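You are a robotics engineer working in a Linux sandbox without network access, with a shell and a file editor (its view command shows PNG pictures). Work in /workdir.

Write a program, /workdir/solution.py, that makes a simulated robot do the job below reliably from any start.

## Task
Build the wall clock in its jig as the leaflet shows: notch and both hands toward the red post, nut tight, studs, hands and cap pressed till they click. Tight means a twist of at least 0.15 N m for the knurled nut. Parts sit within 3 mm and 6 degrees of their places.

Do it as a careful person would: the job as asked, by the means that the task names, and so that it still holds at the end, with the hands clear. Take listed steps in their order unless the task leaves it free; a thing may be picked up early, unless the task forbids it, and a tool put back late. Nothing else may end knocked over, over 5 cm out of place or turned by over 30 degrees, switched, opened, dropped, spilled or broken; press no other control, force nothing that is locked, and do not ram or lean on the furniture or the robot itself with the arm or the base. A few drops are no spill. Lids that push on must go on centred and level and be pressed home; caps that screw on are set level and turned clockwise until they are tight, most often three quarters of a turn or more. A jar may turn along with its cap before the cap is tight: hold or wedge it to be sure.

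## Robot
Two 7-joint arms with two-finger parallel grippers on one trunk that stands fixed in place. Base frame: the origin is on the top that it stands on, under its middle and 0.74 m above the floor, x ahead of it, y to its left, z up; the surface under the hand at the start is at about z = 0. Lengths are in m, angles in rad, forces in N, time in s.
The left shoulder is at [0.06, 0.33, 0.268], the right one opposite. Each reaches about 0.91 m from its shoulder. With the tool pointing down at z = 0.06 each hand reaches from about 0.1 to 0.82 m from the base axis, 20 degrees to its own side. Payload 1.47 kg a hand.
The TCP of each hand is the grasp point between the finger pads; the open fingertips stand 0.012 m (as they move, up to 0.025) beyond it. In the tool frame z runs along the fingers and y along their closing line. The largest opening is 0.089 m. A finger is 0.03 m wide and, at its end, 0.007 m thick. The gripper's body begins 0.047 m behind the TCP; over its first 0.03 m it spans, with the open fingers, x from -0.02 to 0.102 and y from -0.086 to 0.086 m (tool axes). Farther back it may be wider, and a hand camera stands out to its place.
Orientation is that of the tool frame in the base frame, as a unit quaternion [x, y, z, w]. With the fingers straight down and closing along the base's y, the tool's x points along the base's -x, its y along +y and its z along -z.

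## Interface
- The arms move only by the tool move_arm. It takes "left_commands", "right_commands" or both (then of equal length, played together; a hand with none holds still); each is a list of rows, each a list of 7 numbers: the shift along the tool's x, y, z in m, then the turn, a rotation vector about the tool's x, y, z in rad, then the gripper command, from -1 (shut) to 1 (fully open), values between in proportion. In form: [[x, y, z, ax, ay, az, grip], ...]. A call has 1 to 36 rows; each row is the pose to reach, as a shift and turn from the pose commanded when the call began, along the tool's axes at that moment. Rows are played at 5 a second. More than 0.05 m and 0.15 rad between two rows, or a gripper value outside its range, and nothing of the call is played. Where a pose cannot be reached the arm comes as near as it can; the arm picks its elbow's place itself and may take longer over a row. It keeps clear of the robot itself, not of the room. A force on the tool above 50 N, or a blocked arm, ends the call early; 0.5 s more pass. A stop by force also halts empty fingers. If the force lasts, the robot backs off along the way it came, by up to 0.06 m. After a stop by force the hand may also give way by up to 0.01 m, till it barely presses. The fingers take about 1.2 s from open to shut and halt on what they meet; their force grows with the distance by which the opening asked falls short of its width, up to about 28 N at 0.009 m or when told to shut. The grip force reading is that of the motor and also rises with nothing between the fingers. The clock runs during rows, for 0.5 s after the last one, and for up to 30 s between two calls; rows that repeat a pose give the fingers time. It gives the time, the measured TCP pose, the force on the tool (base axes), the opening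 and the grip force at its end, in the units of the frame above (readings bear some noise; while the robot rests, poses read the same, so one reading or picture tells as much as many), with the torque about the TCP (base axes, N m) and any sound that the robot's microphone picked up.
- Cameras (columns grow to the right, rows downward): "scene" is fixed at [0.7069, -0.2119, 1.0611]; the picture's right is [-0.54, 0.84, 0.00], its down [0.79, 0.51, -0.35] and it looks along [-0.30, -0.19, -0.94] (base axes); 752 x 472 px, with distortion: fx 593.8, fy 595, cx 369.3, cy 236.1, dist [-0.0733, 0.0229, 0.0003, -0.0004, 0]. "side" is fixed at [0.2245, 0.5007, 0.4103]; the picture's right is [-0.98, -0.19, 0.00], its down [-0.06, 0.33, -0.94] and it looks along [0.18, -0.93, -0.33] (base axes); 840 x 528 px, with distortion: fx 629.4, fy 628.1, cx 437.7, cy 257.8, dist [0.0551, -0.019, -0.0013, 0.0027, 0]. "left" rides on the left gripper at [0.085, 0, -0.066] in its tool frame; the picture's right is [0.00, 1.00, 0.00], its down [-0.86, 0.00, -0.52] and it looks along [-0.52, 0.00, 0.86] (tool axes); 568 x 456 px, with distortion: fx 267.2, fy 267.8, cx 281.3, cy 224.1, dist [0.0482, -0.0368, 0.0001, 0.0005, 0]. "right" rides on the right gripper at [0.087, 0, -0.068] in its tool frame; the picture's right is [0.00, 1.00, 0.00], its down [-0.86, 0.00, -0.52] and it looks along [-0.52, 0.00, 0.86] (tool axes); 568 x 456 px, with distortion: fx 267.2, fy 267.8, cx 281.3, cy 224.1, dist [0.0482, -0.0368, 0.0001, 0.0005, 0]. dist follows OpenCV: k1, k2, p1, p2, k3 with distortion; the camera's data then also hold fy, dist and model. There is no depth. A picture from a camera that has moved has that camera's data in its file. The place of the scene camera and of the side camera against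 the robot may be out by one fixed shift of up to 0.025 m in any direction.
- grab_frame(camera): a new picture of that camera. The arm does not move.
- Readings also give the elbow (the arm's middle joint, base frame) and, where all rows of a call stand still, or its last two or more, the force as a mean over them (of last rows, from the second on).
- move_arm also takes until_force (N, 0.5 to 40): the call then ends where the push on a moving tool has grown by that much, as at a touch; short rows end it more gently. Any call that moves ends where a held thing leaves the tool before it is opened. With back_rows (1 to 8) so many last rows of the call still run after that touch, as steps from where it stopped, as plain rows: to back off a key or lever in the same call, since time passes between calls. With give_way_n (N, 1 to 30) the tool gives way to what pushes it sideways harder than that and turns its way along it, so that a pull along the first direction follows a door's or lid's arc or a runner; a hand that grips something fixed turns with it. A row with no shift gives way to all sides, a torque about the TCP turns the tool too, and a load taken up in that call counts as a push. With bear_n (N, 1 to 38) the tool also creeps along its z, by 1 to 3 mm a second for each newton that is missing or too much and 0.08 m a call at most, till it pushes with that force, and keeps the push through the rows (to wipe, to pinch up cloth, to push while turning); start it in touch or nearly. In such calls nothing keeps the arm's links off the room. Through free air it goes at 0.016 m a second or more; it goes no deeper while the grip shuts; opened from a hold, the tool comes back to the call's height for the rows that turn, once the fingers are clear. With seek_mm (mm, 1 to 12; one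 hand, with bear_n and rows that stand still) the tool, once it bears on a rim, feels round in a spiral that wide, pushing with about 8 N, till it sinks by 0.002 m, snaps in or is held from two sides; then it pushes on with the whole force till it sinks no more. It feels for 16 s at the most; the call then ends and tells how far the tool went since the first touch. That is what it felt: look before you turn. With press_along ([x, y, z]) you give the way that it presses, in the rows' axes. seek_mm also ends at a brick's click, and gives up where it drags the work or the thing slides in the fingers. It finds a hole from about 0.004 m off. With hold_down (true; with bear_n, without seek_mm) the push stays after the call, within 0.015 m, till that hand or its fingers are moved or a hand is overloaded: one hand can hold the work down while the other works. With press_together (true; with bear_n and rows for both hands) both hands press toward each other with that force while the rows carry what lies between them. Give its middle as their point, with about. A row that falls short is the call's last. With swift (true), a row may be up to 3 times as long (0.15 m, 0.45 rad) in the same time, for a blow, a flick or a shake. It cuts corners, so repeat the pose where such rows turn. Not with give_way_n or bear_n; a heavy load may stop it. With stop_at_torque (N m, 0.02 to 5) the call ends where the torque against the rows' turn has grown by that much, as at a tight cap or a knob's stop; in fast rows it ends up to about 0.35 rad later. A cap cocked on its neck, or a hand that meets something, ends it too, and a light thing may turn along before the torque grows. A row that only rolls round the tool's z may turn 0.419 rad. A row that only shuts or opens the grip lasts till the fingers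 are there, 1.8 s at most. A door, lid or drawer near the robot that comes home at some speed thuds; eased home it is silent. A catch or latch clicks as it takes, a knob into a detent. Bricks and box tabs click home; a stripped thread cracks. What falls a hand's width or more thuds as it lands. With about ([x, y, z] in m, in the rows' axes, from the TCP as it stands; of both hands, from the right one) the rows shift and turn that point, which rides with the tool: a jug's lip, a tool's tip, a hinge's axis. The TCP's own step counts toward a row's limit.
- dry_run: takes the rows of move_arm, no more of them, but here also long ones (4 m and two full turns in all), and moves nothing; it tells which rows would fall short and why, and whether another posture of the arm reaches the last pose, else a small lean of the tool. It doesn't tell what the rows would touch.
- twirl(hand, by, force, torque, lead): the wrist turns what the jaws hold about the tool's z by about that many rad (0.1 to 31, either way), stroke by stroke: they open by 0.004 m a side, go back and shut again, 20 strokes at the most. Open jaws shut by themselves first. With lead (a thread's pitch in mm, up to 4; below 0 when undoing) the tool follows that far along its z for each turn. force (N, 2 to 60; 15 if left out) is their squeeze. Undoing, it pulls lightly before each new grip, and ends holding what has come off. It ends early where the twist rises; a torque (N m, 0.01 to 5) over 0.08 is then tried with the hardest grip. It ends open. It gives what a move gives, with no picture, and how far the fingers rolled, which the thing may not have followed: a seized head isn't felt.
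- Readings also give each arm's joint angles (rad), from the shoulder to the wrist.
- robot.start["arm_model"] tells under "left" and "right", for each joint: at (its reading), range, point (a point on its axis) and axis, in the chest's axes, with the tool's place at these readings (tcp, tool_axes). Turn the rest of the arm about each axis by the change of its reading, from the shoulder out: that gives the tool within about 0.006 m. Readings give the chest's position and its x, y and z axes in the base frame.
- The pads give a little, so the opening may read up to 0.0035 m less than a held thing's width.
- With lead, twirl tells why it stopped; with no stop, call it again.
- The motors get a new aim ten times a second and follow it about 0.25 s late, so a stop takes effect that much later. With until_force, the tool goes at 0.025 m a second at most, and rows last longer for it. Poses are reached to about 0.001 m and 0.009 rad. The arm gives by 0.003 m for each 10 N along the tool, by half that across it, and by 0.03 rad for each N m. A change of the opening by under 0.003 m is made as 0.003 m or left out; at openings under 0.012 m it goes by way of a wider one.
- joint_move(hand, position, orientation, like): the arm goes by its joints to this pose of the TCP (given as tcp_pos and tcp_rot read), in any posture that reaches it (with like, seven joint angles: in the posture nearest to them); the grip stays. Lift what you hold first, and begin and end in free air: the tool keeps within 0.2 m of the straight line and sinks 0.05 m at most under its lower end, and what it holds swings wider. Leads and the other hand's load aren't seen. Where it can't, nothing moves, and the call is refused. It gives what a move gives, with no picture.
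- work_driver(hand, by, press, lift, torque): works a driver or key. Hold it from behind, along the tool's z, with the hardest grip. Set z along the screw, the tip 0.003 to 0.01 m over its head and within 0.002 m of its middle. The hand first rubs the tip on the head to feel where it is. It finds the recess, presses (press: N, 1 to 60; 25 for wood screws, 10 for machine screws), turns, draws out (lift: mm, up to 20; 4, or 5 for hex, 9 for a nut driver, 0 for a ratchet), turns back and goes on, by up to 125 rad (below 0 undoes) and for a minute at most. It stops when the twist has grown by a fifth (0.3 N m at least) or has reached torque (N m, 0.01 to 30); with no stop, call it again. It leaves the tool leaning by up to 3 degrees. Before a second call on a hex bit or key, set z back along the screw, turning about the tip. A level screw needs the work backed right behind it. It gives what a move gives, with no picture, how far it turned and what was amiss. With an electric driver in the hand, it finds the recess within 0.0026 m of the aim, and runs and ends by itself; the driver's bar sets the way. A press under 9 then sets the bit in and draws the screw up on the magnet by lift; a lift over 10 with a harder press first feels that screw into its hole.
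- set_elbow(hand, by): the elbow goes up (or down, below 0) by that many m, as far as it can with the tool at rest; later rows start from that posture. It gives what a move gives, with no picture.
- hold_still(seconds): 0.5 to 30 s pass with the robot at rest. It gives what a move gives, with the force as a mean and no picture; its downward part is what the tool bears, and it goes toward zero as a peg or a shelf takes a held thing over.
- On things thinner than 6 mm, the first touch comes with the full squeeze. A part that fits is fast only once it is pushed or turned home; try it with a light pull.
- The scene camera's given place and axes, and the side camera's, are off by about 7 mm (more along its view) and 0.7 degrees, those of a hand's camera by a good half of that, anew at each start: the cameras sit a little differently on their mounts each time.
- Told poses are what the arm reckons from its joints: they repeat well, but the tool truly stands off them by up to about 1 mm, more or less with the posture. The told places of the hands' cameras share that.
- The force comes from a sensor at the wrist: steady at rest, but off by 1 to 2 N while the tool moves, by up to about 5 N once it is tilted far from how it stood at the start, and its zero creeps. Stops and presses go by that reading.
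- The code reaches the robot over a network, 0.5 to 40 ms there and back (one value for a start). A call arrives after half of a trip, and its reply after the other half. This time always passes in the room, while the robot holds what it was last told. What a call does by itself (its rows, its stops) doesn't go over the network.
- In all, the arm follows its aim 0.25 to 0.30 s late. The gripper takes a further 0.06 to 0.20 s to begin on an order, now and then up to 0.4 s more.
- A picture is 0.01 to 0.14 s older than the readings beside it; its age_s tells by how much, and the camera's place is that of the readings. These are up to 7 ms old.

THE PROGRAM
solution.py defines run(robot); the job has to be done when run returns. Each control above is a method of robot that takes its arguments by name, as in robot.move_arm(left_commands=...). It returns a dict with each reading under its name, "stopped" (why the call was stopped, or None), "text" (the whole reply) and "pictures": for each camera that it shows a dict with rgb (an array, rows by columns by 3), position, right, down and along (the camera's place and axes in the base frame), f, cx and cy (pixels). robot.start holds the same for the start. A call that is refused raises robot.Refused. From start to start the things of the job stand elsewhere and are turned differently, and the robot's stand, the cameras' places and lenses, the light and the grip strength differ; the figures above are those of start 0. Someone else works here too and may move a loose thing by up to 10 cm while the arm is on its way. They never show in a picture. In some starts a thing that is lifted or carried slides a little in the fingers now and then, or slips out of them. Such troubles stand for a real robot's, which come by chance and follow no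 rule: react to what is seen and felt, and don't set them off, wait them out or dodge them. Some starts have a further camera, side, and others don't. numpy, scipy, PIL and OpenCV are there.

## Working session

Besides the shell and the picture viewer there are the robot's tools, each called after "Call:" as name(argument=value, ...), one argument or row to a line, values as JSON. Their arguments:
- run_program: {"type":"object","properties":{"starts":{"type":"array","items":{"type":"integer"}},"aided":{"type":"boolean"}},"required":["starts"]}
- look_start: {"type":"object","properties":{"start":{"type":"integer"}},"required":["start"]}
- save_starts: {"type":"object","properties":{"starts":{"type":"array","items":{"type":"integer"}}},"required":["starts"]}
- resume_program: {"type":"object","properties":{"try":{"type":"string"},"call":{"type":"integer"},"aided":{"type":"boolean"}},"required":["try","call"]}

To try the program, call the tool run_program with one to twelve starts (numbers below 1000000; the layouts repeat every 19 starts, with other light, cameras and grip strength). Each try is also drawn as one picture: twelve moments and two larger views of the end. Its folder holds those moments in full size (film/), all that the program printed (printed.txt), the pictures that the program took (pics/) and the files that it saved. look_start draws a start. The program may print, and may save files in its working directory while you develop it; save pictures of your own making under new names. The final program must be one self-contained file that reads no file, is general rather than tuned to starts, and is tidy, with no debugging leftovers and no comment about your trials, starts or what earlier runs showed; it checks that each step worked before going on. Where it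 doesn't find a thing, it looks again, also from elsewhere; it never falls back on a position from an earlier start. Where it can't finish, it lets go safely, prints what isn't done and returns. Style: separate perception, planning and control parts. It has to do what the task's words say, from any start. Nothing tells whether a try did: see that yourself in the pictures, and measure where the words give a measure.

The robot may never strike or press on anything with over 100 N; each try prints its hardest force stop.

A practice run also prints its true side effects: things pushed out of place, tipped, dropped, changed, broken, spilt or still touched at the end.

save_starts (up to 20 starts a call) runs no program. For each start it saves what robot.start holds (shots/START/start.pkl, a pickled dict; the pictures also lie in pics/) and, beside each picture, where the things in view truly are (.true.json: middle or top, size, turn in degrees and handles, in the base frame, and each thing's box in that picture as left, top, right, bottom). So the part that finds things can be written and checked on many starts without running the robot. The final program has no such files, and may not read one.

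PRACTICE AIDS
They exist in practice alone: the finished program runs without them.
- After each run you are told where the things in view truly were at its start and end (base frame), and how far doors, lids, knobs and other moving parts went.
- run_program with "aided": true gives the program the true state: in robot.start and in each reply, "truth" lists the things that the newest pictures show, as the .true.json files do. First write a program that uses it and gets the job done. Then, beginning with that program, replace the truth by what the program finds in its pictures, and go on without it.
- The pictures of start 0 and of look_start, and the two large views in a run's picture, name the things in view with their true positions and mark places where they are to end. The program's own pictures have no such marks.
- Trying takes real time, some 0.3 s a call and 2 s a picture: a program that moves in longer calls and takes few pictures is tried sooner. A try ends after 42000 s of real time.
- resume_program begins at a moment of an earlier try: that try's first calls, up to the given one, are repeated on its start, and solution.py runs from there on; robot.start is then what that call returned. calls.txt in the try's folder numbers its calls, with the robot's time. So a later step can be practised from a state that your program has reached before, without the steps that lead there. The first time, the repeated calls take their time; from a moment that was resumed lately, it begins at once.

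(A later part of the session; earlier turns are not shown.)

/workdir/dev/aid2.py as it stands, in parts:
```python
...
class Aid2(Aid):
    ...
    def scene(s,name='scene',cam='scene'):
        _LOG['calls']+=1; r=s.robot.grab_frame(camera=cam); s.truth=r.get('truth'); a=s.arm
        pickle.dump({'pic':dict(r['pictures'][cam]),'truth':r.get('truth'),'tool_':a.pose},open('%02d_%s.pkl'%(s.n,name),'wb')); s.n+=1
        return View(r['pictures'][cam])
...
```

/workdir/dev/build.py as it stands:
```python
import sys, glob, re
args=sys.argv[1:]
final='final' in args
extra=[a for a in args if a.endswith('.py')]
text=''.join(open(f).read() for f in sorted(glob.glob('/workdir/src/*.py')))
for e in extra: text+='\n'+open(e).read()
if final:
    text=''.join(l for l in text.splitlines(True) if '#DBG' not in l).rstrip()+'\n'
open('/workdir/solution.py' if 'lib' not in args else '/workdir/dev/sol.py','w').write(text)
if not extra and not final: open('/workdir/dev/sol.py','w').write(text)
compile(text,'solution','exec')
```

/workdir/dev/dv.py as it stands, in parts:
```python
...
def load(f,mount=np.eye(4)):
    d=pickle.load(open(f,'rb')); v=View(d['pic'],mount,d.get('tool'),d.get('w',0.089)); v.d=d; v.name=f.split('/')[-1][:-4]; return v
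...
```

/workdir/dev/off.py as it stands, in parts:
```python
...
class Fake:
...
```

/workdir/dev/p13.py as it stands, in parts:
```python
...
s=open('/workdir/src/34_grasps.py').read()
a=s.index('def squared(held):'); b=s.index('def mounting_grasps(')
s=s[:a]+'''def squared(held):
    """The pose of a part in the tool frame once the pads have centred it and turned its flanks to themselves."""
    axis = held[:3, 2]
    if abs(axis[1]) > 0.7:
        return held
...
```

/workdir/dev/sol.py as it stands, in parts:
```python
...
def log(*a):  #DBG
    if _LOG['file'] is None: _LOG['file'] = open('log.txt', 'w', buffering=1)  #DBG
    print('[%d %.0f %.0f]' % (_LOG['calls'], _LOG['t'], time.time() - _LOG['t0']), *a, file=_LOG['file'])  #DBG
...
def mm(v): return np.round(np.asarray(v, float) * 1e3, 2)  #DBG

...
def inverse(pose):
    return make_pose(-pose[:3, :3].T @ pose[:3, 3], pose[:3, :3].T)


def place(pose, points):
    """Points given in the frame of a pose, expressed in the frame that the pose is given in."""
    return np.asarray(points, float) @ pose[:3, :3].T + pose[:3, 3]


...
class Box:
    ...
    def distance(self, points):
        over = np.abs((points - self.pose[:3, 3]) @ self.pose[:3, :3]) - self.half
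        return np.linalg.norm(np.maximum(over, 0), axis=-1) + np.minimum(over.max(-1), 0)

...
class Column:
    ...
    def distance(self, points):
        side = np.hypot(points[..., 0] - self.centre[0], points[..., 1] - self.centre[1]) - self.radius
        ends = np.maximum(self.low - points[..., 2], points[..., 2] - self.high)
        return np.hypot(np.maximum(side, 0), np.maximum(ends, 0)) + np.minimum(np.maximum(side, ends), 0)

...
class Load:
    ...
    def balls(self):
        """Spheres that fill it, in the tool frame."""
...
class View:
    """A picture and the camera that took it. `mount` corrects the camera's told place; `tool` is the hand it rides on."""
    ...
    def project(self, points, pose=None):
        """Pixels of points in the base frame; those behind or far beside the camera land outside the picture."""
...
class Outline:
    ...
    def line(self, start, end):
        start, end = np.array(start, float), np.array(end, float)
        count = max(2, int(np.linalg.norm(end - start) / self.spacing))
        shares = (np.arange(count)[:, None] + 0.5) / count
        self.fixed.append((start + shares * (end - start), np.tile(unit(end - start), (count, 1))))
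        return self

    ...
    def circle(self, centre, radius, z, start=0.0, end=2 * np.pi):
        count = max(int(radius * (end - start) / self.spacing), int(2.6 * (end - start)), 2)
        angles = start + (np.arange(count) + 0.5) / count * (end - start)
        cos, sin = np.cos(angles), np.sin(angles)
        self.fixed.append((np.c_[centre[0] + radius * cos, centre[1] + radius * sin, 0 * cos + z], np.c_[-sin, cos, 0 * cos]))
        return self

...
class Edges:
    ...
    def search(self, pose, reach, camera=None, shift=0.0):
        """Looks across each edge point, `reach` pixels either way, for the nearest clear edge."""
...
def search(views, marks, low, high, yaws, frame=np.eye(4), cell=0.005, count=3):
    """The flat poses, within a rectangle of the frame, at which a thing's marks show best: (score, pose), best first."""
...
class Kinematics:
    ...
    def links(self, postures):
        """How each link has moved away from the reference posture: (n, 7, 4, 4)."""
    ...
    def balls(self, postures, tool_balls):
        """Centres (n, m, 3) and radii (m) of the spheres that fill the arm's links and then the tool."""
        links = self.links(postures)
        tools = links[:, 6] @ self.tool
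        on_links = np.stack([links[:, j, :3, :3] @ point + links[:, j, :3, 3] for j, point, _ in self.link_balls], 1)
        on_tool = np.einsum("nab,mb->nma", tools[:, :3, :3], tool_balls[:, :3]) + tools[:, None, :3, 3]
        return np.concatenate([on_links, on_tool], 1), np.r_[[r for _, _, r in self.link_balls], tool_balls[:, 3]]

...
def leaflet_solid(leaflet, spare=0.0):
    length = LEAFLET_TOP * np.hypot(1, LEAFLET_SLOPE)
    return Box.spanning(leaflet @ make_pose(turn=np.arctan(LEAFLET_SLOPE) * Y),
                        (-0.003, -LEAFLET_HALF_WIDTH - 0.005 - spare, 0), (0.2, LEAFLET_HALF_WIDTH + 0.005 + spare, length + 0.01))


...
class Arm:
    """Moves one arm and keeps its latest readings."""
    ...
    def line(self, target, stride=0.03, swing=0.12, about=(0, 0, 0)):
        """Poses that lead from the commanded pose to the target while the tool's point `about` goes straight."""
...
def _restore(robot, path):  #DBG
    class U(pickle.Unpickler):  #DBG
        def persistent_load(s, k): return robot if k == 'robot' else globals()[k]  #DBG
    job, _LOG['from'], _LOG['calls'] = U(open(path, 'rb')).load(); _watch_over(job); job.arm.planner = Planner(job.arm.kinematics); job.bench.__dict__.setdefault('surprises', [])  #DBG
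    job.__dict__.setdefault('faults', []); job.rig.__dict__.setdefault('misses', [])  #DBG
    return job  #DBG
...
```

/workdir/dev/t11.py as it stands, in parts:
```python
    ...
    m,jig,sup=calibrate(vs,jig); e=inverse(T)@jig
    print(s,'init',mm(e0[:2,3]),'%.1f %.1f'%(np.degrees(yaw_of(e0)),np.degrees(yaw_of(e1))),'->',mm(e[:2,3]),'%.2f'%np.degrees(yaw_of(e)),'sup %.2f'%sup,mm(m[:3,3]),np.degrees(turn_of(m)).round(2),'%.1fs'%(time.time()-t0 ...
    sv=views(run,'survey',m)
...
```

```bash
cd /workdir && cat src/40_control.py src/60_debug.py; grep -n "shows_rubber" -A22 src/2*.py | head -50; cat dev/off.py; cat dev/sum.sh
```

```text
# ======================================================================================================================
# Control
# ======================================================================================================================

class Arm:
    """Moves one arm and keeps its latest readings."""

    HARDEST_PRESS = 45

    def __init__(self, robot, side):
        self.robot, self.side = robot, side
        self.reply = robot.start
        self.kinematics = Kinematics(robot.start, side)
        self.planner = Planner(self.kinematics)
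        self.aim = self.pose
        self.grip = self.grip_for(self.opening)
        self.snaps = 0  # how many have been heard
        self.lost_load = False

    @property
    def pose(self):
        return make_pose(self.reading("tcp_pos"), Rotation.from_quat(self.reading("tcp_rot")).as_matrix())

    @property
    def posture(self):
        return self.reading("joint angles")

    @property
    def opening(self):
        return float(self.reading("gripper_width"))

    @property
    def asked_opening(self):
        return (self.grip + 1) / 2 * FULL_OPENING

    @property
    def wrench(self):
        return np.r_[self.reading("wrist_force"), self.reading("wrist_torque")]

    def reading(self, name):
        return np.array(self.reply[f"{self.side}_{name}"], float)

    @staticmethod
    def grip_for(opening):
        return float(np.clip(2 * opening / FULL_OPENING - 1, -1, 1))

    def call(self, control, aim, **arguments):
        """Runs a control and keeps track of the commanded pose, from which the next rows count."""
        _LOG['calls'] += 1  #DBG
        self.reply = getattr(self.robot, control)(**arguments)
        _LOG['t'] = self.reply['t']  #DBG
        self.snaps += "snap" in str(self.reply.get("heard"))
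        self.lost_load |= "left the tool" in str(self.reply["stopped"])
        miss = np.eye(4) if aim is None else inverse(aim) @ self.pose
        off_course = np.linalg.norm(miss[:3, 3]) > 0.0016 or np.linalg.norm(turn_of(miss)) > 0.02
        self.aim = self.pose if aim is None or off_course else aim
        log('   ', control, {k: v for k, v in arguments.items() if 'commands' not in k and k not in ('position', 'orientation', 'like', 'hand')} or '', 'p', mm(self.pose[:3, 3]), 'OFF %s %.3f' % (mm(miss[:3, 3]), np.linalg.norm(turn_of(miss))) if off_course else '', 'F', self.wrench[:3], 'w', mm(self.opening), ' | '.join(l for l in self.reply['text'].split('\n') if not l.startswith(('t:', 'left_', 'right_', 'chest')) and 'joints allow' not in l))  #DBG
        if 'hook' in _LOG: _LOG['hook'](self)  #DBG
        return self.reply

    def rows(self, poses):
        steps = inverse(self.aim) @ np.array(poses)
        return {f"{self.side}_commands": [[*map(float, step[:3, 3]), *map(float, turn_of(step)), self.grip] for step in steps]}

    def play(self, poses, **options):
        """Passes the poses, one a row."""
        return self.call("move_arm", poses[-1], **self.rows(poses), **options)

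    def can_pass(self, poses):
        """Whether the robot itself expects to get through these poses from where it stands."""
        _LOG['calls'] += 1  #DBG
        text = self.robot.dry_run(**self.rows(poses))["text"]
        if "would fall short" in text: log('DRY', text[text.find('would fall'):][:200])  #DBG
        return "would fall short" not in text

    def line(self, target, stride=0.03, swing=0.12, about=(0, 0, 0)):
        """Poses that lead from the commanded pose to the target while the tool's point `about` goes straight."""
        start, end = self.aim @ make_pose(about), target @ make_pose(about)
        step = inverse(start) @ end
        shift, turn = step[:3, 3], turn_of(step)
        count = int(np.ceil(max(np.linalg.norm(shift) / stride, np.linalg.norm(turn) / swing, 1)))
        count = max(min(count, 34), int(np.linalg.norm(shift) / 0.04) + 1, int(np.linalg.norm(turn) / 0.13) + 1)
        return [start @ make_pose(shift * share, turn * share) @ make_pose(-np.array(about))
                for share in np.arange(1, count + 1) / count]

    def move(self, target, stride=0.03, swing=0.12, about=(0, 0, 0), rest=0, **options):
        """Goes straight to the target pose and tells whether it got there."""
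        poses = self.line(target, stride, swing, about)
        reply = self.play(poses + poses[-1:] * rest, **options)
        return not reply["stopped"] and np.linalg.norm(self.pose[:3, 3] - target[:3, 3]) < 0.003

    def shift(self, shift, **options):
        return self.move(shifted(self.aim, shift), **options)

    def settle(self, target, away, tolerance=0.00025, about=(0, 0, 0)):
        """Comes up to the target from `away` again and again until the tool's point `about` lands squarely on it."""
        axis, wanted = unit(away), place(target, about)
        aim = target
        for attempt in range(8):
            self.play(self.line(shifted(aim, away)) + [aim, aim])
            miss = place(self.pose, about) - wanted
            across = miss - axis * (miss @ axis)
            if np.linalg.norm(across) < tolerance * (1 + attempt / 6) or self.lost_load:
                break
            aim = shifted(aim, -across * (0.8 if np.linalg.norm(across) > 0.0006 else 0.35))
        return miss

    def touch(self, shift, force=3.0, stride=0.001):
        """Feels along the shift and tells whether it met something."""
        target = shifted(self.aim, shift)
        start = self.aim
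        touched = bool(self.play(self.line(target, stride), until_force=force)["stopped"])
        if touched:
            way = unit(shift)
            self.aim = shifted(start, way * ((self.pose[:3, 3] - start[:3, 3]) @ way))
        return touched

    def press(self, unloaded, depth, off_centre=0.0):
        """Bears down from a touch, step by step and without sideways load, until something snaps; then eases off.

        With `off_centre` the push is shared between the open fingers so that it acts that far along the tool's y."""
        start, snaps, load = self.aim, self.snaps, np.zeros(6)
        compliance = self.kinematics.compliance(self.posture)
        lever, hinge = start[:3, :3] @ (0, off_centre, fingertip(self.opening)), start[:3, 0]
        for _ in range(20):
            push = min(4.0, self.HARDEST_PRESS + 1 - load[2]) * Z - load[:3] * (0.7, 0.7, 0)
            imbalance = (load[3:] - np.cross(lever, load[:3])) @ hinge if off_centre else 0.0
            give = compliance @ np.r_[push, np.cross(lever, push) - imbalance * hinge]
            aim = shifted(turned(self.aim, self.aim[:3, 3], -give[3:]), -give[:3])
            reply = self.play([aim] * 3)
            load = self.wrench - unloaded
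            log('  press', load, mm(self.pose[:3, 3] - start[:3, 3]), self.snaps > snaps, 'at', mm((load[3:] - np.cross(lever, load[:3])) @ hinge / max(load[2], 1)), 'turn', np.degrees(turn_of(inverse(start) @ self.pose)).round(2))  #DBG
            if reply["stopped"]:
                break
            self.aim = aim
            if self.snaps > snaps or load[2] > self.HARDEST_PRESS or start[2, 3] - self.pose[2, 3] > depth:
                break
        self.move(start, stride=0.005, swing=0.01)

    def seek(self):
        """Lets the tool feel round for a hole on whose rim its load stands."""
        self.play([self.aim] * 3, bear_n=5, seek_mm=3, press_along=[*map(float, -self.aim[2, :3])])
        self.aim = self.pose

    def set_opening(self, opening):
        self.grip = self.grip_for(opening)
        self.play([self.aim])

    def wait(self, seconds=0.6):
        self.call("hold_still", self.aim, seconds=seconds)

    def follow(self, route, target):
        """Passes the postures of a route by joint moves and ends at the target pose; a refused leg is halved."""
        stops = []
        for first, last in zip(route, route[1:]):
            ends = self.kinematics.forward(np.linspace(first, last, 5))[:, :3, 3]
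            length = np.linalg.norm(np.diff(ends, axis=0), axis=1).sum()
            sag = min(ends[0, 2], ends[-1, 2]) - ends[:, 2].min()
            count = int(max(length / 0.4, np.abs(last - first)[:6].max() / 1.3, min(sag / 0.02, 2))) + 1
            stops += list(np.linspace(first, last, count + 1)[1:])
        for _ in range(len(stops) + 30):
            pose = self.kinematics.forward(stops[0])[0] if len(stops) > 1 else target
            try:
                self.call("joint_move", pose, hand=self.side, position=[*map(float, pose[:3, 3])],
                          orientation=[*map(float, Rotation.from_matrix(pose[:3, :3]).as_quat())],
                          like=[*map(float, stops[0])])
            except self.robot.Refused as refusal:
                log('refused', refusal, self.posture, stops[0])  #DBG
                if np.abs(stops[0] - self.posture).max() < 0.15:
                    return False
                stops.insert(0, (stops[0] + self.posture) / 2)
                continue
            stray = np.abs(self.posture - stops.pop(0)).max()
            if stray > 0.25: log('POSTURE differs', stray, self.posture)  #DBG
            if self.reply["stopped"] or (stops and stray > 0.6):
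                return False
            if not stops:
                return True
        return False

    def picture(self, camera=None):
        camera = camera or self.side
        _LOG['calls'] += 1  #DBG
        self.grabbed = self.robot.grab_frame(camera=camera)  #DBG
        return self.grabbed["pictures"][camera]  #DBG
        return self.robot.grab_frame(camera=camera)["pictures"][camera]


def _snap(rig, name):  #DBG
    a = rig.arm; r = a.grabbed; cam = next(iter(r['pictures'])); _LOG['truth'] = r.get('truth')  #DBG
    ld = rig.load  #DBG
    pickle.dump({'pic': dict(r['pictures'][cam]), 'tool': a.pose if cam == a.side else None, 'tool_': a.pose, 'w': a.opening, 'truth': r.get('truth'), 'q': a.posture, 'mount': rig.mount if cam == a.side else np.eye(4), 'jig': rig.bench.jig, 'shaft': rig.bench.shaft, 'load': ld and (ld.thing.name, ld.held)}, open('%04d_%s.pkl' % (_LOG['calls'], name), 'wb'))  #DBG
_NAMES = {'hanger': ('steel hanger', (.021, 0, .001)), 'rubber washer': ('rubber washer', (0, 0, .0015)), 'brass washer': ('brass washer', (0, 0, .001)), 'nut': ('knurled nut', (0, 0, .0045)), 'hour hand': ('short hour hand', (.018, 0, .0035)), 'minute hand': ('long minute hand', (.028, 0, .0035)), 'cap': ('white cap', (0, 0, .0055)), 'stud': ('hour stud', (0, 0, .002)), 'face': ('poured clock face', (0, 0, -.003)), 'clock face': ('poured clock face', (0, 0, .003))}  #DBG
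def _tell(rig, thing, pose):  #DBG
    name, off = _NAMES[getattr(thing, 'name', thing)]; c = place(pose, off)  #DBG
    ts = [t for t in _LOG.get('truth') or [] if t['name'] == name]  #DBG
    if not ts: return log('    TRUTH', name, 'not shown') if _LOG.get('truth') is not None else None  #DBG
    t = min(ts, key=lambda t: np.linalg.norm(t['centre'] - c)); d = np.array(t['centre']) - c  #DBG
    log('    TRUTH', name, 'minus expected: tool', mm(d @ rig.arm.pose[:3, :3]).round(1), 'jig', mm(d @ rig.bench.jig[:3, :3]).round(1), 'yaw', round(np.degrees(wrap(np.radians(t['yaw'] + 90) - yaw_of(pose)))), 'tilt', t['tilt'], round(np.degrees(np.arccos(np.clip(pose[2, 2], -1, 1)))), t['foot_top_z'])  #DBG
def _watch_over(job):  #DBG
    def hook(a):  #DBG
        if a is not job.arm: return  #DBG
        c, r = a.kinematics.balls(a.posture, np.zeros((0, 4))); b = job.bench; s = b.room() + b.things()  #DBG
        g = np.array([x.distance(c[0]) - r for x in s]); i, j = np.unravel_index(g.argmin(), g.shape)  #DBG
        if g.min() < 0.004: log('LINK CLOSE', mm(g.min()), 'solid', i, 'ball', j, a.posture)  #DBG
    def peek(name):  #DBG
        job.arm.picture('scene' if job.rig.load and job.rig.load.thing is FACE else None); _snap(job.rig, name)  #DBG
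        if job.rig.load: _tell(job.rig, job.rig.load.thing, job.rig.load_pose)  #DBG
    _LOG['hook'] = hook; _LOG['peek'] = peek  #DBG
def _save(job, number, name):  #DBG
    log('STEP', number, name)  #DBG
    names = {id(v): k for k, v in globals().items() if isinstance(v, (Part, Body)) or (isinstance(v, type) and v.__module__ == Job.__module__)}  #DBG
    names[id(job.robot)] = 'robot'  #DBG
    class P(pickle.Pickler):  #DBG
        def persistent_id(s, o): return names.get(id(o))  #DBG
    if job.arm is None: return  #DBG
    reply = job.arm.reply; job.arm.grabbed = None; job.arm.reply = {k: v for k, v in reply.items() if k != 'pictures'}  #DBG
    with open('state_%02d.pk' % number, 'wb') as f: P(f).dump((job, number, _LOG['calls']))  #DBG
def _restore(robot, path):  #DBG
    class U(pickle.Unpickler):  #DBG
        def persistent_load(s, k): return robot if k == 'robot' else globals()[k]  #DBG
    job, _LOG['from'], _LOG['calls'] = U(open(path, 'rb')).load(); _watch_over(job); job.arm.planner = Planner(job.arm.kinematics); job.bench.__dict__.setdefault('surprises', [])  #DBG
    job.__dict__.setdefault('faults', []); job.rig.__dict__.setdefault('misses', [])  #DBG
    return job  #DBG
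def run(robot):  #DBG
    _watch(6000)  #DBG
    try:  #DBG
        job = _restore(robot, RESUME) if 'RESUME' in globals() else Job(robot)  #DBG
        for shortfall in job.build(): print('Not done:', shortfall); log('NOT DONE', shortfall)  #DBG
        log('END'); job.arm.picture('scene'); _snap(job.rig, 'end')  #DBG
    except BaseException: log(traceback.format_exc()); print('EXC')  #DBG
src/24_search.py:232:def shows_rubber(view, pose):
src/24_search.py-233-    """Whether the rubber washer lies at this pose: its edges show there, and it is far darker than the rest."""
src/24_search.py-234-    pose, support = fit_outline([view], part_outline(RUBBER), pose, (), (0.002, 0.001, 0.002, 0.03, 0.1, 1e-6), 4, margin=0.0)
src/24_search.py-235-    shade = np.median(sample(view.image, view.project(place(pose, ring(0.0075, RUBBER.height)))))
src/24_search.py-236-    log('rubber', support, shade / np.median(view.image))  #DBG
src/24_search.py-237-    return support > 0.3 and shade < 0.45 * np.median(view.image)
src/24_search.py-238-
src/24_search.py-239-
src/24_search.py-240-def find_items(views, grid, solids, wanted, known):
src/24_search.py-241-    """Those of the wanted bodies that the views show on the surface of the grid, apart from the known items.
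src/24_search.py-242-
src/24_search.py-243-    Clear finds are taken as they come, doubtful ones afterwards and the best of them first."""
src/24_search.py-244-    wanted, found, candidates = list(wanted), [], []
src/24_search.py-245-
src/24_search.py-246-    def enter(item, mismatch, limit):
src/24_search.py-247-        if mismatch < limit and item.body in wanted and distance_to(solids + [other.ball for other in known + found], item.centre) > 0:
src/24_search.py-248-            log('found', item.body.name, mm(item.centre), item.axis, mismatch)  #DBG
src/24_search.py-249-            found.append(item)
src/24_search.py-250-            wanted.remove(item.body)
src/24_search.py-251-
src/24_search.py-252-    for cue, height, bodies in ((brass_cue, 0.006, (STUD_BODY, NUT_BODY)), (cap_cue, CAP.height, (CAP_BODY,))):
src/24_search.py-253-        if set(bodies).isdisjoint(wanted):
src/24_search.py-254-            continue
from dv import *
def tp(t,dy=0,z=0): return flat_pose(t['centre'][0],t['centre'][1],np.radians(t['yaw']+dy),z)
class Fake:
    def __init__(s,k): s.start=pickle.load(open(f'/workdir/shots/{k}/start.pkl','rb'))
def world(k):
    T=tr.truth(k); b=Bench(tjig(k)); r=Fake(k)
    if k==16:
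        vs=[View(p,tool=Arm(r,c).pose if c in('left','right') else None) for c,p in r.start['pictures'].items()]
        b.jig=b.shaft=max((search([v],JIG_MARKS,(-.1,-.85),(.9,.85),np.radians([-45,-135]))[0] for v in vs),key=lambda x:x[0])[1]
    arm=min((Arm(r,s) for s in ('left','right')),key=lambda a:np.linalg.norm(a.kinematics.shoulder-b.jig[:3,3]))
    b.board=tp(T['parts board'][0],90) if 'parts board' in T else b.jig@flat_pose(0,-.25)
    b.leaflet=tp(T['leaflet'][0],90)@flat_pose(-.0935,0) if 'leaflet' in T else b.jig@flat_pose(.2,0)
    b.face=tp(T['poured clock face'][0],90,.0465); b.stand=b.face[:2,3]
    b.waiting={p:b.board@flat_pose(*p.slot,RIDGE_TOP) for p in BOARD_PARTS}
    sh=arm.kinematics.shoulder*(1,-1,1); b.other_arm=[Column(sh,.1,0,.37)]
    for n,B in (('hour stud',STUD_BODY),('knurled nut',NUT_BODY),('white cap',CAP_BODY)):
        for t in T.get(n,[]):
            c=np.array(t['centre']); tl=np.radians(t['tilt']); y=np.radians(t['yaw'])
            if B is NUT_BODY and tl>.3:
                so=[jig_solids(b.jig)[0],board_solids(b.board)[0]]; q=c*(1,1,0)+.005*Z; g=[distance_to(so,q+1e-4*a)-distance_to(so,q) for a in (X,Y)]; y=np.arctan2(g[1],g[0])
            ax=heading(y)*np.sin(tl)+Z*np.cos(tl)
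            b.loose.append(Item(B,axis_pose(B,c+(.003*ax if B is STUD_BODY else 0),ax)))
    return Rig(arm,b)
#!/bin/bash
# sum.sh run... : troubles and key results
for r in "$@"; do r=${r#runs/}; echo "== $r $(tail -n 1 runs/$r/log.txt | cut -c1-40)"; grep -E "RAISED|SKIPPED|UNCL|DROPPED|NO WAY [1-9]|no path True|LINK CLOSE|POSTURE|DRY|Error|NOT DONE|WATCHDOG|leant|heard: (thud|crack)" runs/$r/log.txt | sed -E 's/^\[([0-9]+) [0-9]+ [0-9]+\] */\1 /; s/ +/ /g; s/([0-9]\.[0-9]{3})[0-9]+/\1/g' | cut -c1-${W:-130}
echo -n "steps: "; grep STEP runs/$r/log.txt | sed -E 's/^\[([0-9]+) .*STEP ([0-9]+).*/\2:\1/' | tr '\n' ' '; echo
echo -n "snaps: "; grep -E "  press \[.* True at" runs/$r/log.txt | sed -E 's/.*press \[ *[-0-9.]+ +[-0-9.]+ +([-0-9.]+).*True at ([-0-9]+).*/\1(\2)/' | tr '\n' ' '; echo
echo -n "inserts: "; grep -E "  insert|  seek" runs/$r/log.txt | awk '{printf "%s ", ($4=="seek")? "S" : substr($5,1,2)}'; echo; done
```

```bash
cd /workdir && ls runs | tr '\n' ' '; cat > dev/t67.py <<'E'
import pickle,glob,numpy as np,collections
D=collections.defaultdict(list)
for f in sorted(glob.glob('/workdir/runs/0[34][019]_*/0*.pkl')+glob.glob('/workdir/runs/039*/0*.pkl')):
    try: s=pickle.load(open(f,'rb'))
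    except Exception as e: continue
    if 'q' in s: D[f.split('_')[-1][:-4]].append(s['q'])
np.set_printoptions(precision=2,suppress=True,linewidth=200)
for k,v in D.items():
    v=np.array(v); print(k,len(v),'q2 pct',np.percentile(v[:,1],[0,2,10,50,100]),'|q1| max',np.abs(v[:,0]).max().round(2), 'n<-0.7',(v[:,1]<-.7).sum())
E
python3 dev/t67.py
```

```text
030_start17 030_start3 031_start17 031_start3 032_start15 032_start2 033_start2 034_start19 034_start20 034_start23 034_start25 035_start24 035_start25 035_start26 035_start27 035_start28 035_start29 036_start21 036_start22 036_start30 036_start31 036_start32 036_start33 036_start34 036_start35 036_start36 036_start37 036_start45 036_start48 037_start21 037_start29 037_start31 037_start32 037_start33 037_start37 037_start4 037_start45 038_start21 039_start31 039_start4 040_start26 040_start29 040_start32 040_start33 040_start37 040_start45 041_start1 041_start11 041_start2 041_start3 041_start5 041_start6 041_start8 041_start9 over 22 q2 pct [-0.33 -0.33 -0.21  0.01  0.18] |q1| max 0.38 n<-0.7 0
jig 88 q2 pct [-0.72 -0.56 -0.4  -0.04  0.39] |q1| max 0.48 n<-0.7 2
survey 528 q2 pct [-1.04 -0.89 -0.72 -0.18  0.93] |q1| max 2.58 n<-0.7 63
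face 90 q2 pct [-0.47 -0.43  0.01  0.6   0.95] |q1| max 0.53 n<-0.7 0
inspect 497 q2 pct [-1.11 -0.5  -0.33 -0.05  0.75] |q1| max 2.61 n<-0.7 1
aside 313 q2 pct [-0.95 -0.79 -0.61 -0.22  0.81] |q1| max 2.66 n<-0.7 15
hover 313 q2 pct [-1.   -0.77 -0.55 -0.08  0.79] |q1| max 2.52 n<-0.7 11
shaft 270 q2 pct [-0.52 -0.42 -0.3  -0.05  0.2 ] |q1| max 0.35 n<-0.7 0
scene 70 q2 pct [-0.75 -0.72 -0.49 -0.17  0.88] |q1| max 2.52 n<-0.7 2
held 223 q2 pct [-0.96 -0.69 -0.36 -0.01  0.74] |q1| max 1.99 n<-0.7 3
heldface 22 q2 pct [0.3  0.31 0.33 0.58 1.17] |q1| max 1.31 n<-0.7 0
dial 84 q2 pct [-0.74 -0.69 -0.46 -0.2   0.11] |q1| max 0.61 n<-0.7 2
aim 78 q2 pct [0.71 0.71 0.73 0.93 1.19] |q1| max 1.62 n<-0.7 0
station 59 q2 pct [-0.57 -0.57 -0.41  0.02  0.3 ] |q1| max 0.55 n<-0.7 0
pressed 75 q2 pct [-0.38 -0.35 -0.25  0.03  0.24] |q1| max 0.39 n<-0.7 0
v 88 q2 pct [-0.88 -0.81 -0.61 -0.15  0.6 ] |q1| max 2.56 n<-0.7 8
end 10 q2 pct [-0.45 -0.42 -0.27 -0.13  0.12] |q1| max 0.23 n<-0.7 0
stopped 17 q2 pct [-0.17 -0.17 -0.16  1.14  1.25] |q1| max 0.96 n<-0.7 0
stud 123 q2 pct [-0.77 -0.59 -0.41 -0.03  0.36] |q1| max 0.54 n<-0.7 2
stray 240 q2 pct [-0.86 -0.47 -0.34  0.    0.62] |q1| max 1.26 n<-0.7 3
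dropped 40 q2 pct [-0.78 -0.78 -0.69 -0.21  0.24] |q1| max 0.83 n<-0.7 4
```

```bash
cd /workdir && grep -n -iE "leant|something outside|blocked" runs/041_start8/log.txt | cut -c1-420; cat > dev/t68.py <<'E'
import pickle,glob,numpy as np,collections
np.set_printoptions(precision=2,suppress=True,linewidth=200)
from off import *
rows=[]
for f in sorted(glob.glob('/workdir/runs/0[34]*/0*.pkl')):
    if 'survey' not in f and 'hover' not in f: continue
    try: s=pickle.load(open(f,'rb'))
    except Exception as e: continue
    if 'q' not in s or s['q'][1]>-.8: continue
    k=int(f.split('start')[1].split('/')[0])%19
    r=Fake(k); J=s['jig']
    arm=min((Arm(r,x) for x in ('left','right')),key=lambda a:np.linalg.norm(a.kinematics.shoulder-J[:3,3]))
    c,rad=arm.kinematics.balls(s['q'],np.zeros((0,4)))
    rows.append((place(inverse(J),c[0,2])[0],f[14:],arm.side,s['q'],mm(c[0,2]),mm(place(inverse(J),c[0,2]))))
for r in sorted(rows,key=lambda r:-r[0])[:25]: print(*r[1:])
E
cd dev && python3 build.py lib >/dev/null 2>&1; cd .. ; python3 dev/build.py lib; cd dev; python3 t68.py
```

```text
508:[425 718 917]     move_arm {'bear_n': 5, 'seek_mm': 3, 'press_along': [-0.9993587668107947, 2.3119629656860014e-09, -0.03580579839086555]} p [ 553.2 -470.7   88. ] OFF [-0.22  0.13  0.58] 0.060 F [-0.2  0.6  0.2] w 11.8 the right tool went since the first touch: [0.0001, 0.0007, -0.0002] | the right forearm leant on something, up to 15 N | stops so far: 1 | stopped in row 3 (right hand): the arm was blocked (hand
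1285:[1084 1578 1890]     joint_move  p [ 130.9 -103.8  280. ] OFF [ 26.56 -13.27 -60.88] 0.048 F [-0.2  0.5 -1.3] w 30.0 the right upper arm leant on something, up to 56 N | hardest press of base, trunk or arm so far: 55 N | stops so far: 2 | stopped (right hand): the arm was blocked (upper arm on something outside); the commanded pose is now the measured one
1287:[1085 1580 1892]     hold_still {'seconds': 0.5} p [ 130.7 -103.5  279.5]  F [-0.1  0.5 -0.8] w 30.0 the right upper arm leant on something, up to 45 N | hardest press of base, trunk or arm so far: 55 N | stops so far: 2
1291:[1087 1582 1895]     joint_move  p [ 131.3 -103.3  459.6]  F [-0.2  0.8 -0.9] w 30.0 the right upper arm leant on something, up to 43 N | hardest press of base, trunk or arm so far: 55 N | stops so far: 2
041_start5/0041_survey.pkl right [-0.389 -0.878  0.394  2.705  0.436  1.401 -2.34 ] [-112.15 -237.91  492.52] [ 324.51 -589.74  492.52]
035_start24/0040_survey.pkl right [-0.394 -0.881  0.396  2.707  0.436  1.403 -2.342] [-112.3 -236.7  491.9] [ 322.13 -591.64  491.9 ]
039_start31/0764_survey.pkl right [-0.377 -0.88   0.52   2.721  0.278  1.157  0.932] [-113.47 -233.33  489.75] [ 319.2  -545.36  489.75]
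041_start1/0235_survey.pkl right [-0.433 -0.974  0.457  2.789  0.44   1.145 -0.295] [-126.36 -218.4   471.56] [ 317.75 -565.59  471.56]
037_start31/0718_survey.pkl right [ 2.169 -1.119 -0.501  2.773 -0.6    1.515  2.009] [ 218.01 -516.97  437.32] [ 286.57 -110.23  437.32]
037_start31/0914_survey.pkl right [ 2.171 -1.119 -0.503  2.772 -0.599  1.517  2.005] [ 218.48 -516.62  437.27] [ 286.   -110.15  437.27]
037_start29/0907_survey.pkl right [-0.379 -0.916  0.466  2.766  0.421  1.103 -0.222] [-120.61 -232.55  483.55] [ 274.56 -551.87  483.55]
037_start29/0035_survey.pkl right [-0.319 -0.805  0.593  2.618  0.581  1.351 -2.154] [-102.66 -245.24  502.37] [ 271.42 -529.69  502.37]
040_start29/0035_survey.pkl right [-0.319 -0.805  0.593  2.62   0.583  1.349 -2.159] [-102.66 -245.24  502.37] [ 271.09 -530.03  502.37]
035_start29/0035_survey.pkl right [-0.321 -0.808  0.597  2.62   0.583  1.347 -2.155] [-103.18 -244.51  501.74] [ 270.74 -530.93  501.74]
036_start34/0051_survey.pkl right [-0.48  -1.084  0.487  2.813  0.323  1.255  0.749] [-139.32 -198.68  446.14] [ 265.57 -587.81  446.14]
032_start15/0043_survey.pkl right [-0.485 -1.077  0.485  2.81   0.323  1.258  0.742] [-137.57 -198.36  447.84] [ 261.19 -588.31  447.84]
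036_start36/0058_survey.pkl right [ 2.733 -1.11  -0.791  2.602 -0.648  1.667 -2.873] [ 300.73 -393.51  431.44] [ 91.38 -89.53 431.44]
041_start5/0802_hover.pkl right [-1.721 -0.96   1.457  2.726 -1.937 -1.059  0.387] [ 147.1  -104.13  441.  ] [  45.1  -501.89  441.  ]
036_start37/0627_hover.pkl right [-1.843 -0.892  1.454  2.73  -1.983 -1.004 -0.305] [ 170.52 -128.01  456.6 ] [  44.01 -467.89  456.6 ]
035_start24/0607_hover.pkl right [-1.73  -0.955  1.461  2.726 -1.941 -1.056  0.367] [ 149.04 -105.67  442.01] [  43.97 -499.88  442.01]
040_start37/0627_hover.pkl right [-1.845 -0.894  1.45   2.731 -1.981 -1.004 -0.312] [ 170.97 -127.99  456.31] [  43.67 -467.5   456.31]
037_start31/0143_hover.pkl right [-2.07  -1.009  1.471  2.702 -1.915 -1.108  2.613] [ 223.16 -139.63  428.43] [  15.45 -372.73  428.43]
036_start48/0814_hover.pkl right [-1.63  -0.981  1.405  2.663 -1.998 -1.127  0.126] [125.81 -94.69 438.03] [   3.39 -473.87  438.03]
035_start29/0742_hover.pkl right [-1.628 -0.988  1.405  2.66  -2.    -1.133  0.141] [125.41 -93.38 436.35] [   2.57 -476.07  436.35]
040_start29/0708_hover.pkl right [-1.634 -0.998  1.403  2.669 -1.988 -1.14   0.115] [126.91 -92.16 434.03] [   0.54 -475.9   434.03]
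041_start3/0507_hover.pkl left [ 2.023 -0.801 -1.463  2.611  2.098 -0.974 -2.272] [196.92 492.88 475.99] [-234.51 -141.58  475.99]
036_start22/0224_hover.pkl left [ 2.032 -0.862 -1.457  2.618  2.058 -1.023 -2.515] [203.73 502.48 463.25] [-236.57 -130.3   463.25]
030_start3/0238_hover.pkl left [ 2.032 -0.867 -1.459  2.613  2.061 -1.026 -2.527] [204.2  503.41 462.08] [-236.7  -128.9   462.08]
031_start3/0227_hover.pkl left [ 2.028 -0.867 -1.452  2.618  2.058 -1.025 -2.517] [203.36 503.79 462.36] [-237.48 -129.32  462.36]
```

```bash
cd /workdir && ls runs/041_start8 | grep -v pkl | head -30; grep -n -iE "leaflet" runs/041_start8/log.txt | head -5; sed -n 1278,1286p runs/041_start8/log.txt | cut -c1-260
```

```text
calls.txt
film
film.png
log.txt
pics
printed.txt
solution.py
state_01.pk
state_02.pk
state_03.pk
state_04.pk
state_05.pk
state_06.pk
state_07.pk
state_08.pk
state_09.pk
state_10.pk
state_11.pk
state_12.pk
state_13.pk
state_14.pk
state_15.pk
56:[54 75 85] leaflet [223.93 -57.51   0.  ] 0.6451612903225806
[1077 1567 1883]     joint_move  p [ 471.4 -588.7  215.6]  F [-0.1  0.7 -0.6] w 30.0 stops so far: 1
[1078 1568 1883]     hold_still {'seconds': 0.5} p [ 471.9 -588.4  215.5]  F [-0.2  0.6 -0.6] w 30.0 stops so far: 1
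[1079 1568 1884] survey 0.09092945128779395 0.055991041433370664 0.3751399776035834
[1080 1571 1886]     joint_move  p [ 472.4 -588.8  494.3]  F [-0.3  0.7 -0.4] w 30.0 stops so far: 1
[1081 1573 1887]     joint_move  p [ 428.1 -257.7  540.5]  F [ 0.   0.4 -0.5] w 30.0 stops so far: 1
[1082 1574 1888]     joint_move  p [ 247.8 -127.1  540.3]  F [-0.2  0.6 -0.4] w 30.0 stops so far: 1
[1083 1576 1888]     joint_move  p [ 114.5 -117.1  494.9]  F [-0.2  0.6 -0.5] w 30.0 stops so far: 1
[1084 1578 1890]     joint_move  p [ 130.9 -103.8  280. ] OFF [ 26.56 -13.27 -60.88] 0.048 F [-0.2  0.5 -1.3] w 30.0 the right upper arm leant on something, up to 56 N | hardest press of base, trunk or arm so far: 55 N | stops so far: 2 | stopped (right hand):
[1084 1578 1890] RAISED the arm ran into something
```

View /workdir/shots/8/pics/000_scene.png

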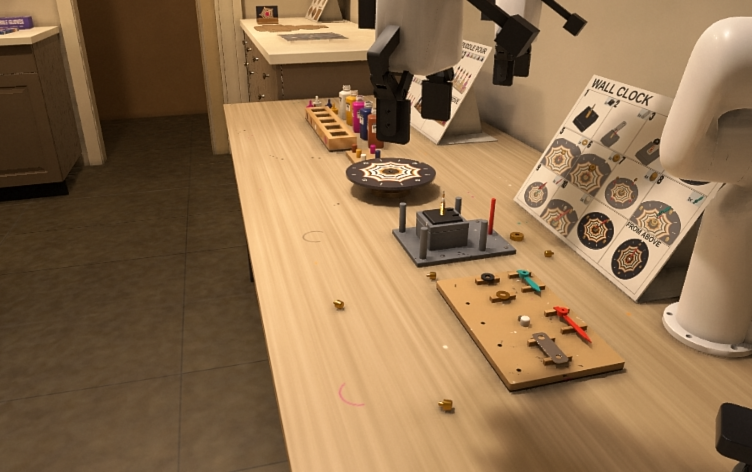

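```bash
cd /workdir && cat > dev/t69.py <<'E'
import pickle,glob,numpy as np,collections,re
np.set_printoptions(precision=2,suppress=True,linewidth=200)
from off import *
W={}
for d in sorted(glob.glob('/workdir/runs/03[5-9]*')+glob.glob('/workdir/runs/04*')):
    k=int(d.split('start')[1])%19
    m=re.search(r'\] leaflet \[([^\]]*)\]',open(d+'/log.txt').read())
    if not m: continue
    r=Fake(k); rows=collections.defaultdict(list); arm=None
    try: job=sol._restore(r,sorted(glob.glob(d+'/state_*.pk'))[0])
    except Exception as e: print(d,e); continue
    arm=job.arm; L=leaflet_solid(job.bench.leaflet)
    for f in sorted(glob.glob(d+'/0*.pkl')):
        s=pickle.load(open(f,'rb'))
        if 'q' not in s: continue
        c,rad=arm.kinematics.balls(s['q'],np.zeros((0,4)))
        rows[f.split('_')[-1][:-4]].append(L.distance(c[0])-rad)
    o={n:np.min(v,0) for n,v in rows.items()}
    a=np.array(list(o.values())); n=list(o)
    print(d[14:],k,'shoulder',int(1e3*L.distance(arm.kinematics.shoulder)),' '.join('%d:%d(%s)'%(j,1e3*a[:,j].min(),n[a[:,j].argmin()][:4]) for j in (0,1,2,3,4,5,6)), 'wrist',int(1e3*a[:,7:].min()))
E
cd dev; python3 t69.py
```

```text
035_start24 5 shoulder 122 0:68(surv) 1:125(surv) 2:160(face) 3:235(hove) 4:190(hove) 5:150(asid) 6:116(asid) wrist 72
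035_start25 6 shoulder 560 0:454(aim) 1:431(aim) 2:327(aim) 3:273(aim) 4:215(aim) 5:157(aim) 6:98(aim) wrist 35
035_start26 7 shoulder 514 0:456(surv) 1:472(surv) 2:423(surv) 3:447(surv) 4:410(surv) 5:368(surv) 6:326(surv) wrist 268
035_start27 8 shoulder 121 0:40(aim) 1:60(aim) 2:27(aim) 3:72(aim) 4:63(aim) 5:43(aim) 6:30(aim) wrist 23
035_start28 9 shoulder 552 0:448(aim) 1:427(aim) 2:325(aim) 3:270(aim) 4:213(aim) 5:155(aim) 6:98(aim) wrist 40
035_start29 10 shoulder 257 0:164(hove) 1:181(hove) 2:147(hove) 3:202(hove) 4:198(hove) 5:182(hove) 6:161(asid) wrist 114
036_start21 2 shoulder 528 0:406(asid) 1:370(asid) 2:284(asid) 3:265(asid) 4:231(aim) 5:173(aim) 6:119(aim) wrist 55
036_start22 3 shoulder 501 0:405(stop) 1:390(stop) 2:294(stop) 3:235(stop) 4:187(stop) 5:138(stop) 6:88(stop) wrist 25
036_start30 11 shoulder 491 0:417(aim) 1:423(aim) 2:352(aim) 3:300(aim) 4:245(aim) 5:189(aim) 6:134(aim) wrist 72
036_start31 12 shoulder 204 0:100(face) 1:121(face) 2:124(face) 3:216(face) 4:213(insp) 5:168(insp) 6:127(asid) wrist 63
036_start32 13 shoulder 539 0:442(aim) 1:426(aim) 2:330(aim) 3:290(aim) 4:229(aim) 5:169(aim) 6:111(aim) wrist 44
036_start33 14 shoulder 576 0:412(stop) 1:352(stop) 2:240(stop) 3:197(stop) 4:210(stop) 5:184(aim) 6:126(aim) wrist 60
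036_start34 15 shoulder 278 0:148(face) 1:140(face) 2:112(face) 3:203(face) 4:179(hove) 5:147(asid) 6:121(asid) wrist 71
036_start35 16 shoulder 550 0:437(stop) 1:408(stop) 2:300(stop) 3:243(stop) 4:191(stop) 5:138(stop) 6:87(stop) wrist 23
036_start36 17 shoulder 150 0:64(aim) 1:83(aim) 2:49(aim) 3:95(aim) 4:85(aim) 5:65(aim) 6:48(aim) wrist 27
036_start37 18 shoulder 131 0:65(surv) 1:122(surv) 2:155(face) 3:236(insp) 4:188(insp) 5:150(insp) 6:131(insp) wrist 108
036_start45 7 shoulder 514 0:473(surv) 1:501(surv) 2:470(surv) 3:444(hove) 4:387(hove) 5:330(hove) 6:274(hove) wrist 213
036_start48 10 shoulder 257 0:177(surv) 1:184(surv) 2:203(asid) 3:244(asid) 4:218(asid) 5:191(asid) 6:169(asid) wrist 124
037_start21 2 shoulder 528 0:431(stop) 1:416(stop) 2:325(stop) 3:282(stop) 4:225(stop) 5:168(stop) 6:113(stop) wrist 46
037_start29 10 shoulder 260 0:152(surv) 1:136(surv) 2:139(surv) 3:222(surv) 4:237(hove) 5:193(insp) 6:146(insp) wrist 86
037_start31 12 shoulder 204 0:45(surv) 1:26(surv) 2:74(surv) 3:183(surv) 4:206(insp) 5:168(insp) 6:126(asid) wrist 62
037_start32 13 shoulder 539 0:443(stop) 1:427(stop) 2:332(stop) 3:286(stop) 4:227(stop) 5:167(stop) 6:108(stop) wrist 42
037_start33 14 shoulder 576 0:472(aim) 1:451(aim) 2:350(aim) 3:298(aim) 4:239(aim) 5:180(aim) 6:121(aim) wrist 56
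037_start37 18 shoulder 133 0:62(face) 1:117(face) 2:147(face) 3:246(face) 4:252(jig) 5:239(surv) 6:237(jig) wrist 221
037_start4 4 shoulder 517 0:421(asid) 1:408(stop) 2:313(stop) 3:256(stop) 4:210(stop) 5:161(stop) 6:114(stop) wrist 52
037_start45 7 shoulder 513 0:412(asid) 1:392(asid) 2:291(asid) 3:233(asid) 4:185(asid) 5:136(asid) 6:87(asid) wrist 29
039_start31 12 shoulder 204 0:101(face) 1:122(face) 2:125(face) 3:217(face) 4:213(insp) 5:168(insp) 6:126(asid) wrist 62
039_start4 4 shoulder 519 0:417(aim) 1:396(aim) 2:295(aim) 3:243(aim) 4:189(aim) 5:136(aim) 6:86(aim) wrist 26
040_start26 7 shoulder 514 0:413(asid) 1:394(asid) 2:293(asid) 3:235(asid) 4:187(asid) 5:137(asid) 6:89(asid) wrist 30
040_start29 10 shoulder 257 0:176(surv) 1:183(surv) 2:213(hove) 3:260(hove) 4:241(hove) 5:217(hove) 6:192(hove) wrist 145
040_start32 13 shoulder 539 0:443(aim) 1:427(aim) 2:333(aim) 3:293(aim) 4:232(aim) 5:171(aim) 6:112(aim) wrist 45
040_start33 14 shoulder 576 0:473(aim) 1:453(aim) 2:353(aim) 3:299(aim) 4:242(aim) 5:183(aim) 6:125(aim) wrist 60
040_start37 18 shoulder 129 0:64(surv) 1:122(surv) 2:155(face) 3:237(insp) 4:189(insp) 5:152(insp) 6:132(insp) wrist 108
040_start45 7 shoulder 514 0:409(asid) 1:387(asid) 2:288(asid) 3:233(asid) 4:185(asid) 5:135(asid) 6:87(asid) wrist 28
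041_start1 1 shoulder 228 0:133(hove) 1:150(hove) 2:165(asid) 3:221(asid) 4:197(asid) 5:171(asid) 6:144(asid) wrist 100
041_start11 11 shoulder 490 0:418(aim) 1:422(surv) 2:353(surv) 3:301(aim) 4:246(aim) 5:190(aim) 6:134(aim) wrist 73
041_start2 2 shoulder 528 0:426(aim) 1:409(aim) 2:315(aim) 3:278(aim) 4:219(aim) 5:161(aim) 6:107(aim) wrist 44
041_start3 3 shoulder 501 0:412(surv) 1:410(surv) 2:345(surv) 3:376(surv) 4:340(hove) 5:281(hove) 6:223(hove) wrist 167
041_start5 5 shoulder 122 0:68(surv) 1:125(surv) 2:161(face) 3:251(asid) 4:219(asid) 5:197(asid) 6:172(insp) wrist 122
041_start6 6 shoulder 558 0:448(surv) 1:427(surv) 2:340(surv) 3:303(aim) 4:250(aim) 5:196(aim) 6:142(aim) wrist 76
041_start8 8 shoulder 119 0:41(aim) 1:61(aim) 2:28(aim) 3:73(aim) 4:64(aim) 5:44(aim) 6:32(aim) wrist 25
041_start9 9 shoulder 552 0:447(aim) 1:425(aim) 2:323(aim) 3:269(aim) 4:211(aim) 5:153(aim) 6:96(aim) wrist 39
```

```bash
cd /workdir && cat > dev/t70.py <<'E'
import pickle,glob,numpy as np
from off import *
import cv2
tiles=[]
for f in sorted(glob.glob('/workdir/runs/0[34]*/0*scene.pkl')+glob.glob('/workdir/runs/0[34]*/0*heldface.pkl')+glob.glob('/workdir/runs/0[34]*/0*_end.pkl')):
    s=pickle.load(open(f,'rb'))
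    if 'q' not in s: continue
    k=int(f.split('start')[1].split('/')[0])%19
    if k not in (8,5,18,17,12,1,15,10): continue
    r=Fake(k); J=s['jig']
    arm=min((Arm(r,x) for x in ('left','right')),key=lambda a:np.linalg.norm(a.kinematics.shoulder-J[:3,3]))
    v=View(s['pic']); K=arm.kinematics
    p=v.project(K.shoulder[None])[0]
    h,w=s['pic']['rgb'].shape[:2]
    if not(30<p[0]<w-30 and 60<p[1]<h-20): continue
    im=np.ascontiguousarray(s['pic']['rgb'][...,::-1])
    c,rad=K.balls(s['q'],np.zeros((0,4)))
    L=K.links(s['q'])[0]; ax=L[1,:3,:3]@K.axes[1]
    for cc,rr in list(zip(c[0,:4],rad[:4]))+[(K.shoulder,.075)]:
        pp=v.project(cc[None])[0]; d=np.linalg.norm(cc-v.eye)
        cv2.circle(im,tuple(int(x) for x in pp),int(s['pic']['f']*rr/d),(0,255,0),1)
    a,b=v.project(np.array([K.shoulder,K.shoulder+.1*ax])).astype(int)
    cv2.line(im,tuple(a),tuple(b),(0,0,255),2)
    cv2.putText(im,f[14:28]+' %.1f %.1f'%tuple(s['q'][:2]),(5,20),0,.6,(255,255,0),2)
    tiles.append((k,round(s['q'][0],0),cv2.resize(im,(752,472))))
seen=set(); T=[]
for k,q,im in tiles:
    if (k,q) not in seen: seen.add((k,q)); T.append(im)
print(len(T),seen); T=T[:6]
while len(T)%2: T.append(T[0]*0)
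cv2.imwrite('/workdir/view/out.png',np.vstack([np.hstack(T[i:i+2]) for i in range(0,len(T),2)]))
E
cd dev; python3 t70.py
```

```text
9 {(18, np.float64(1.0)), (8, np.float64(1.0)), (1, np.float64(1.0)), (18, np.float64(0.0)), (5, np.float64(1.0)), (8, np.float64(0.0)), (5, np.float64(-0.0)), (1, np.float64(0.0)), (1, np.float64(3.0))}
```

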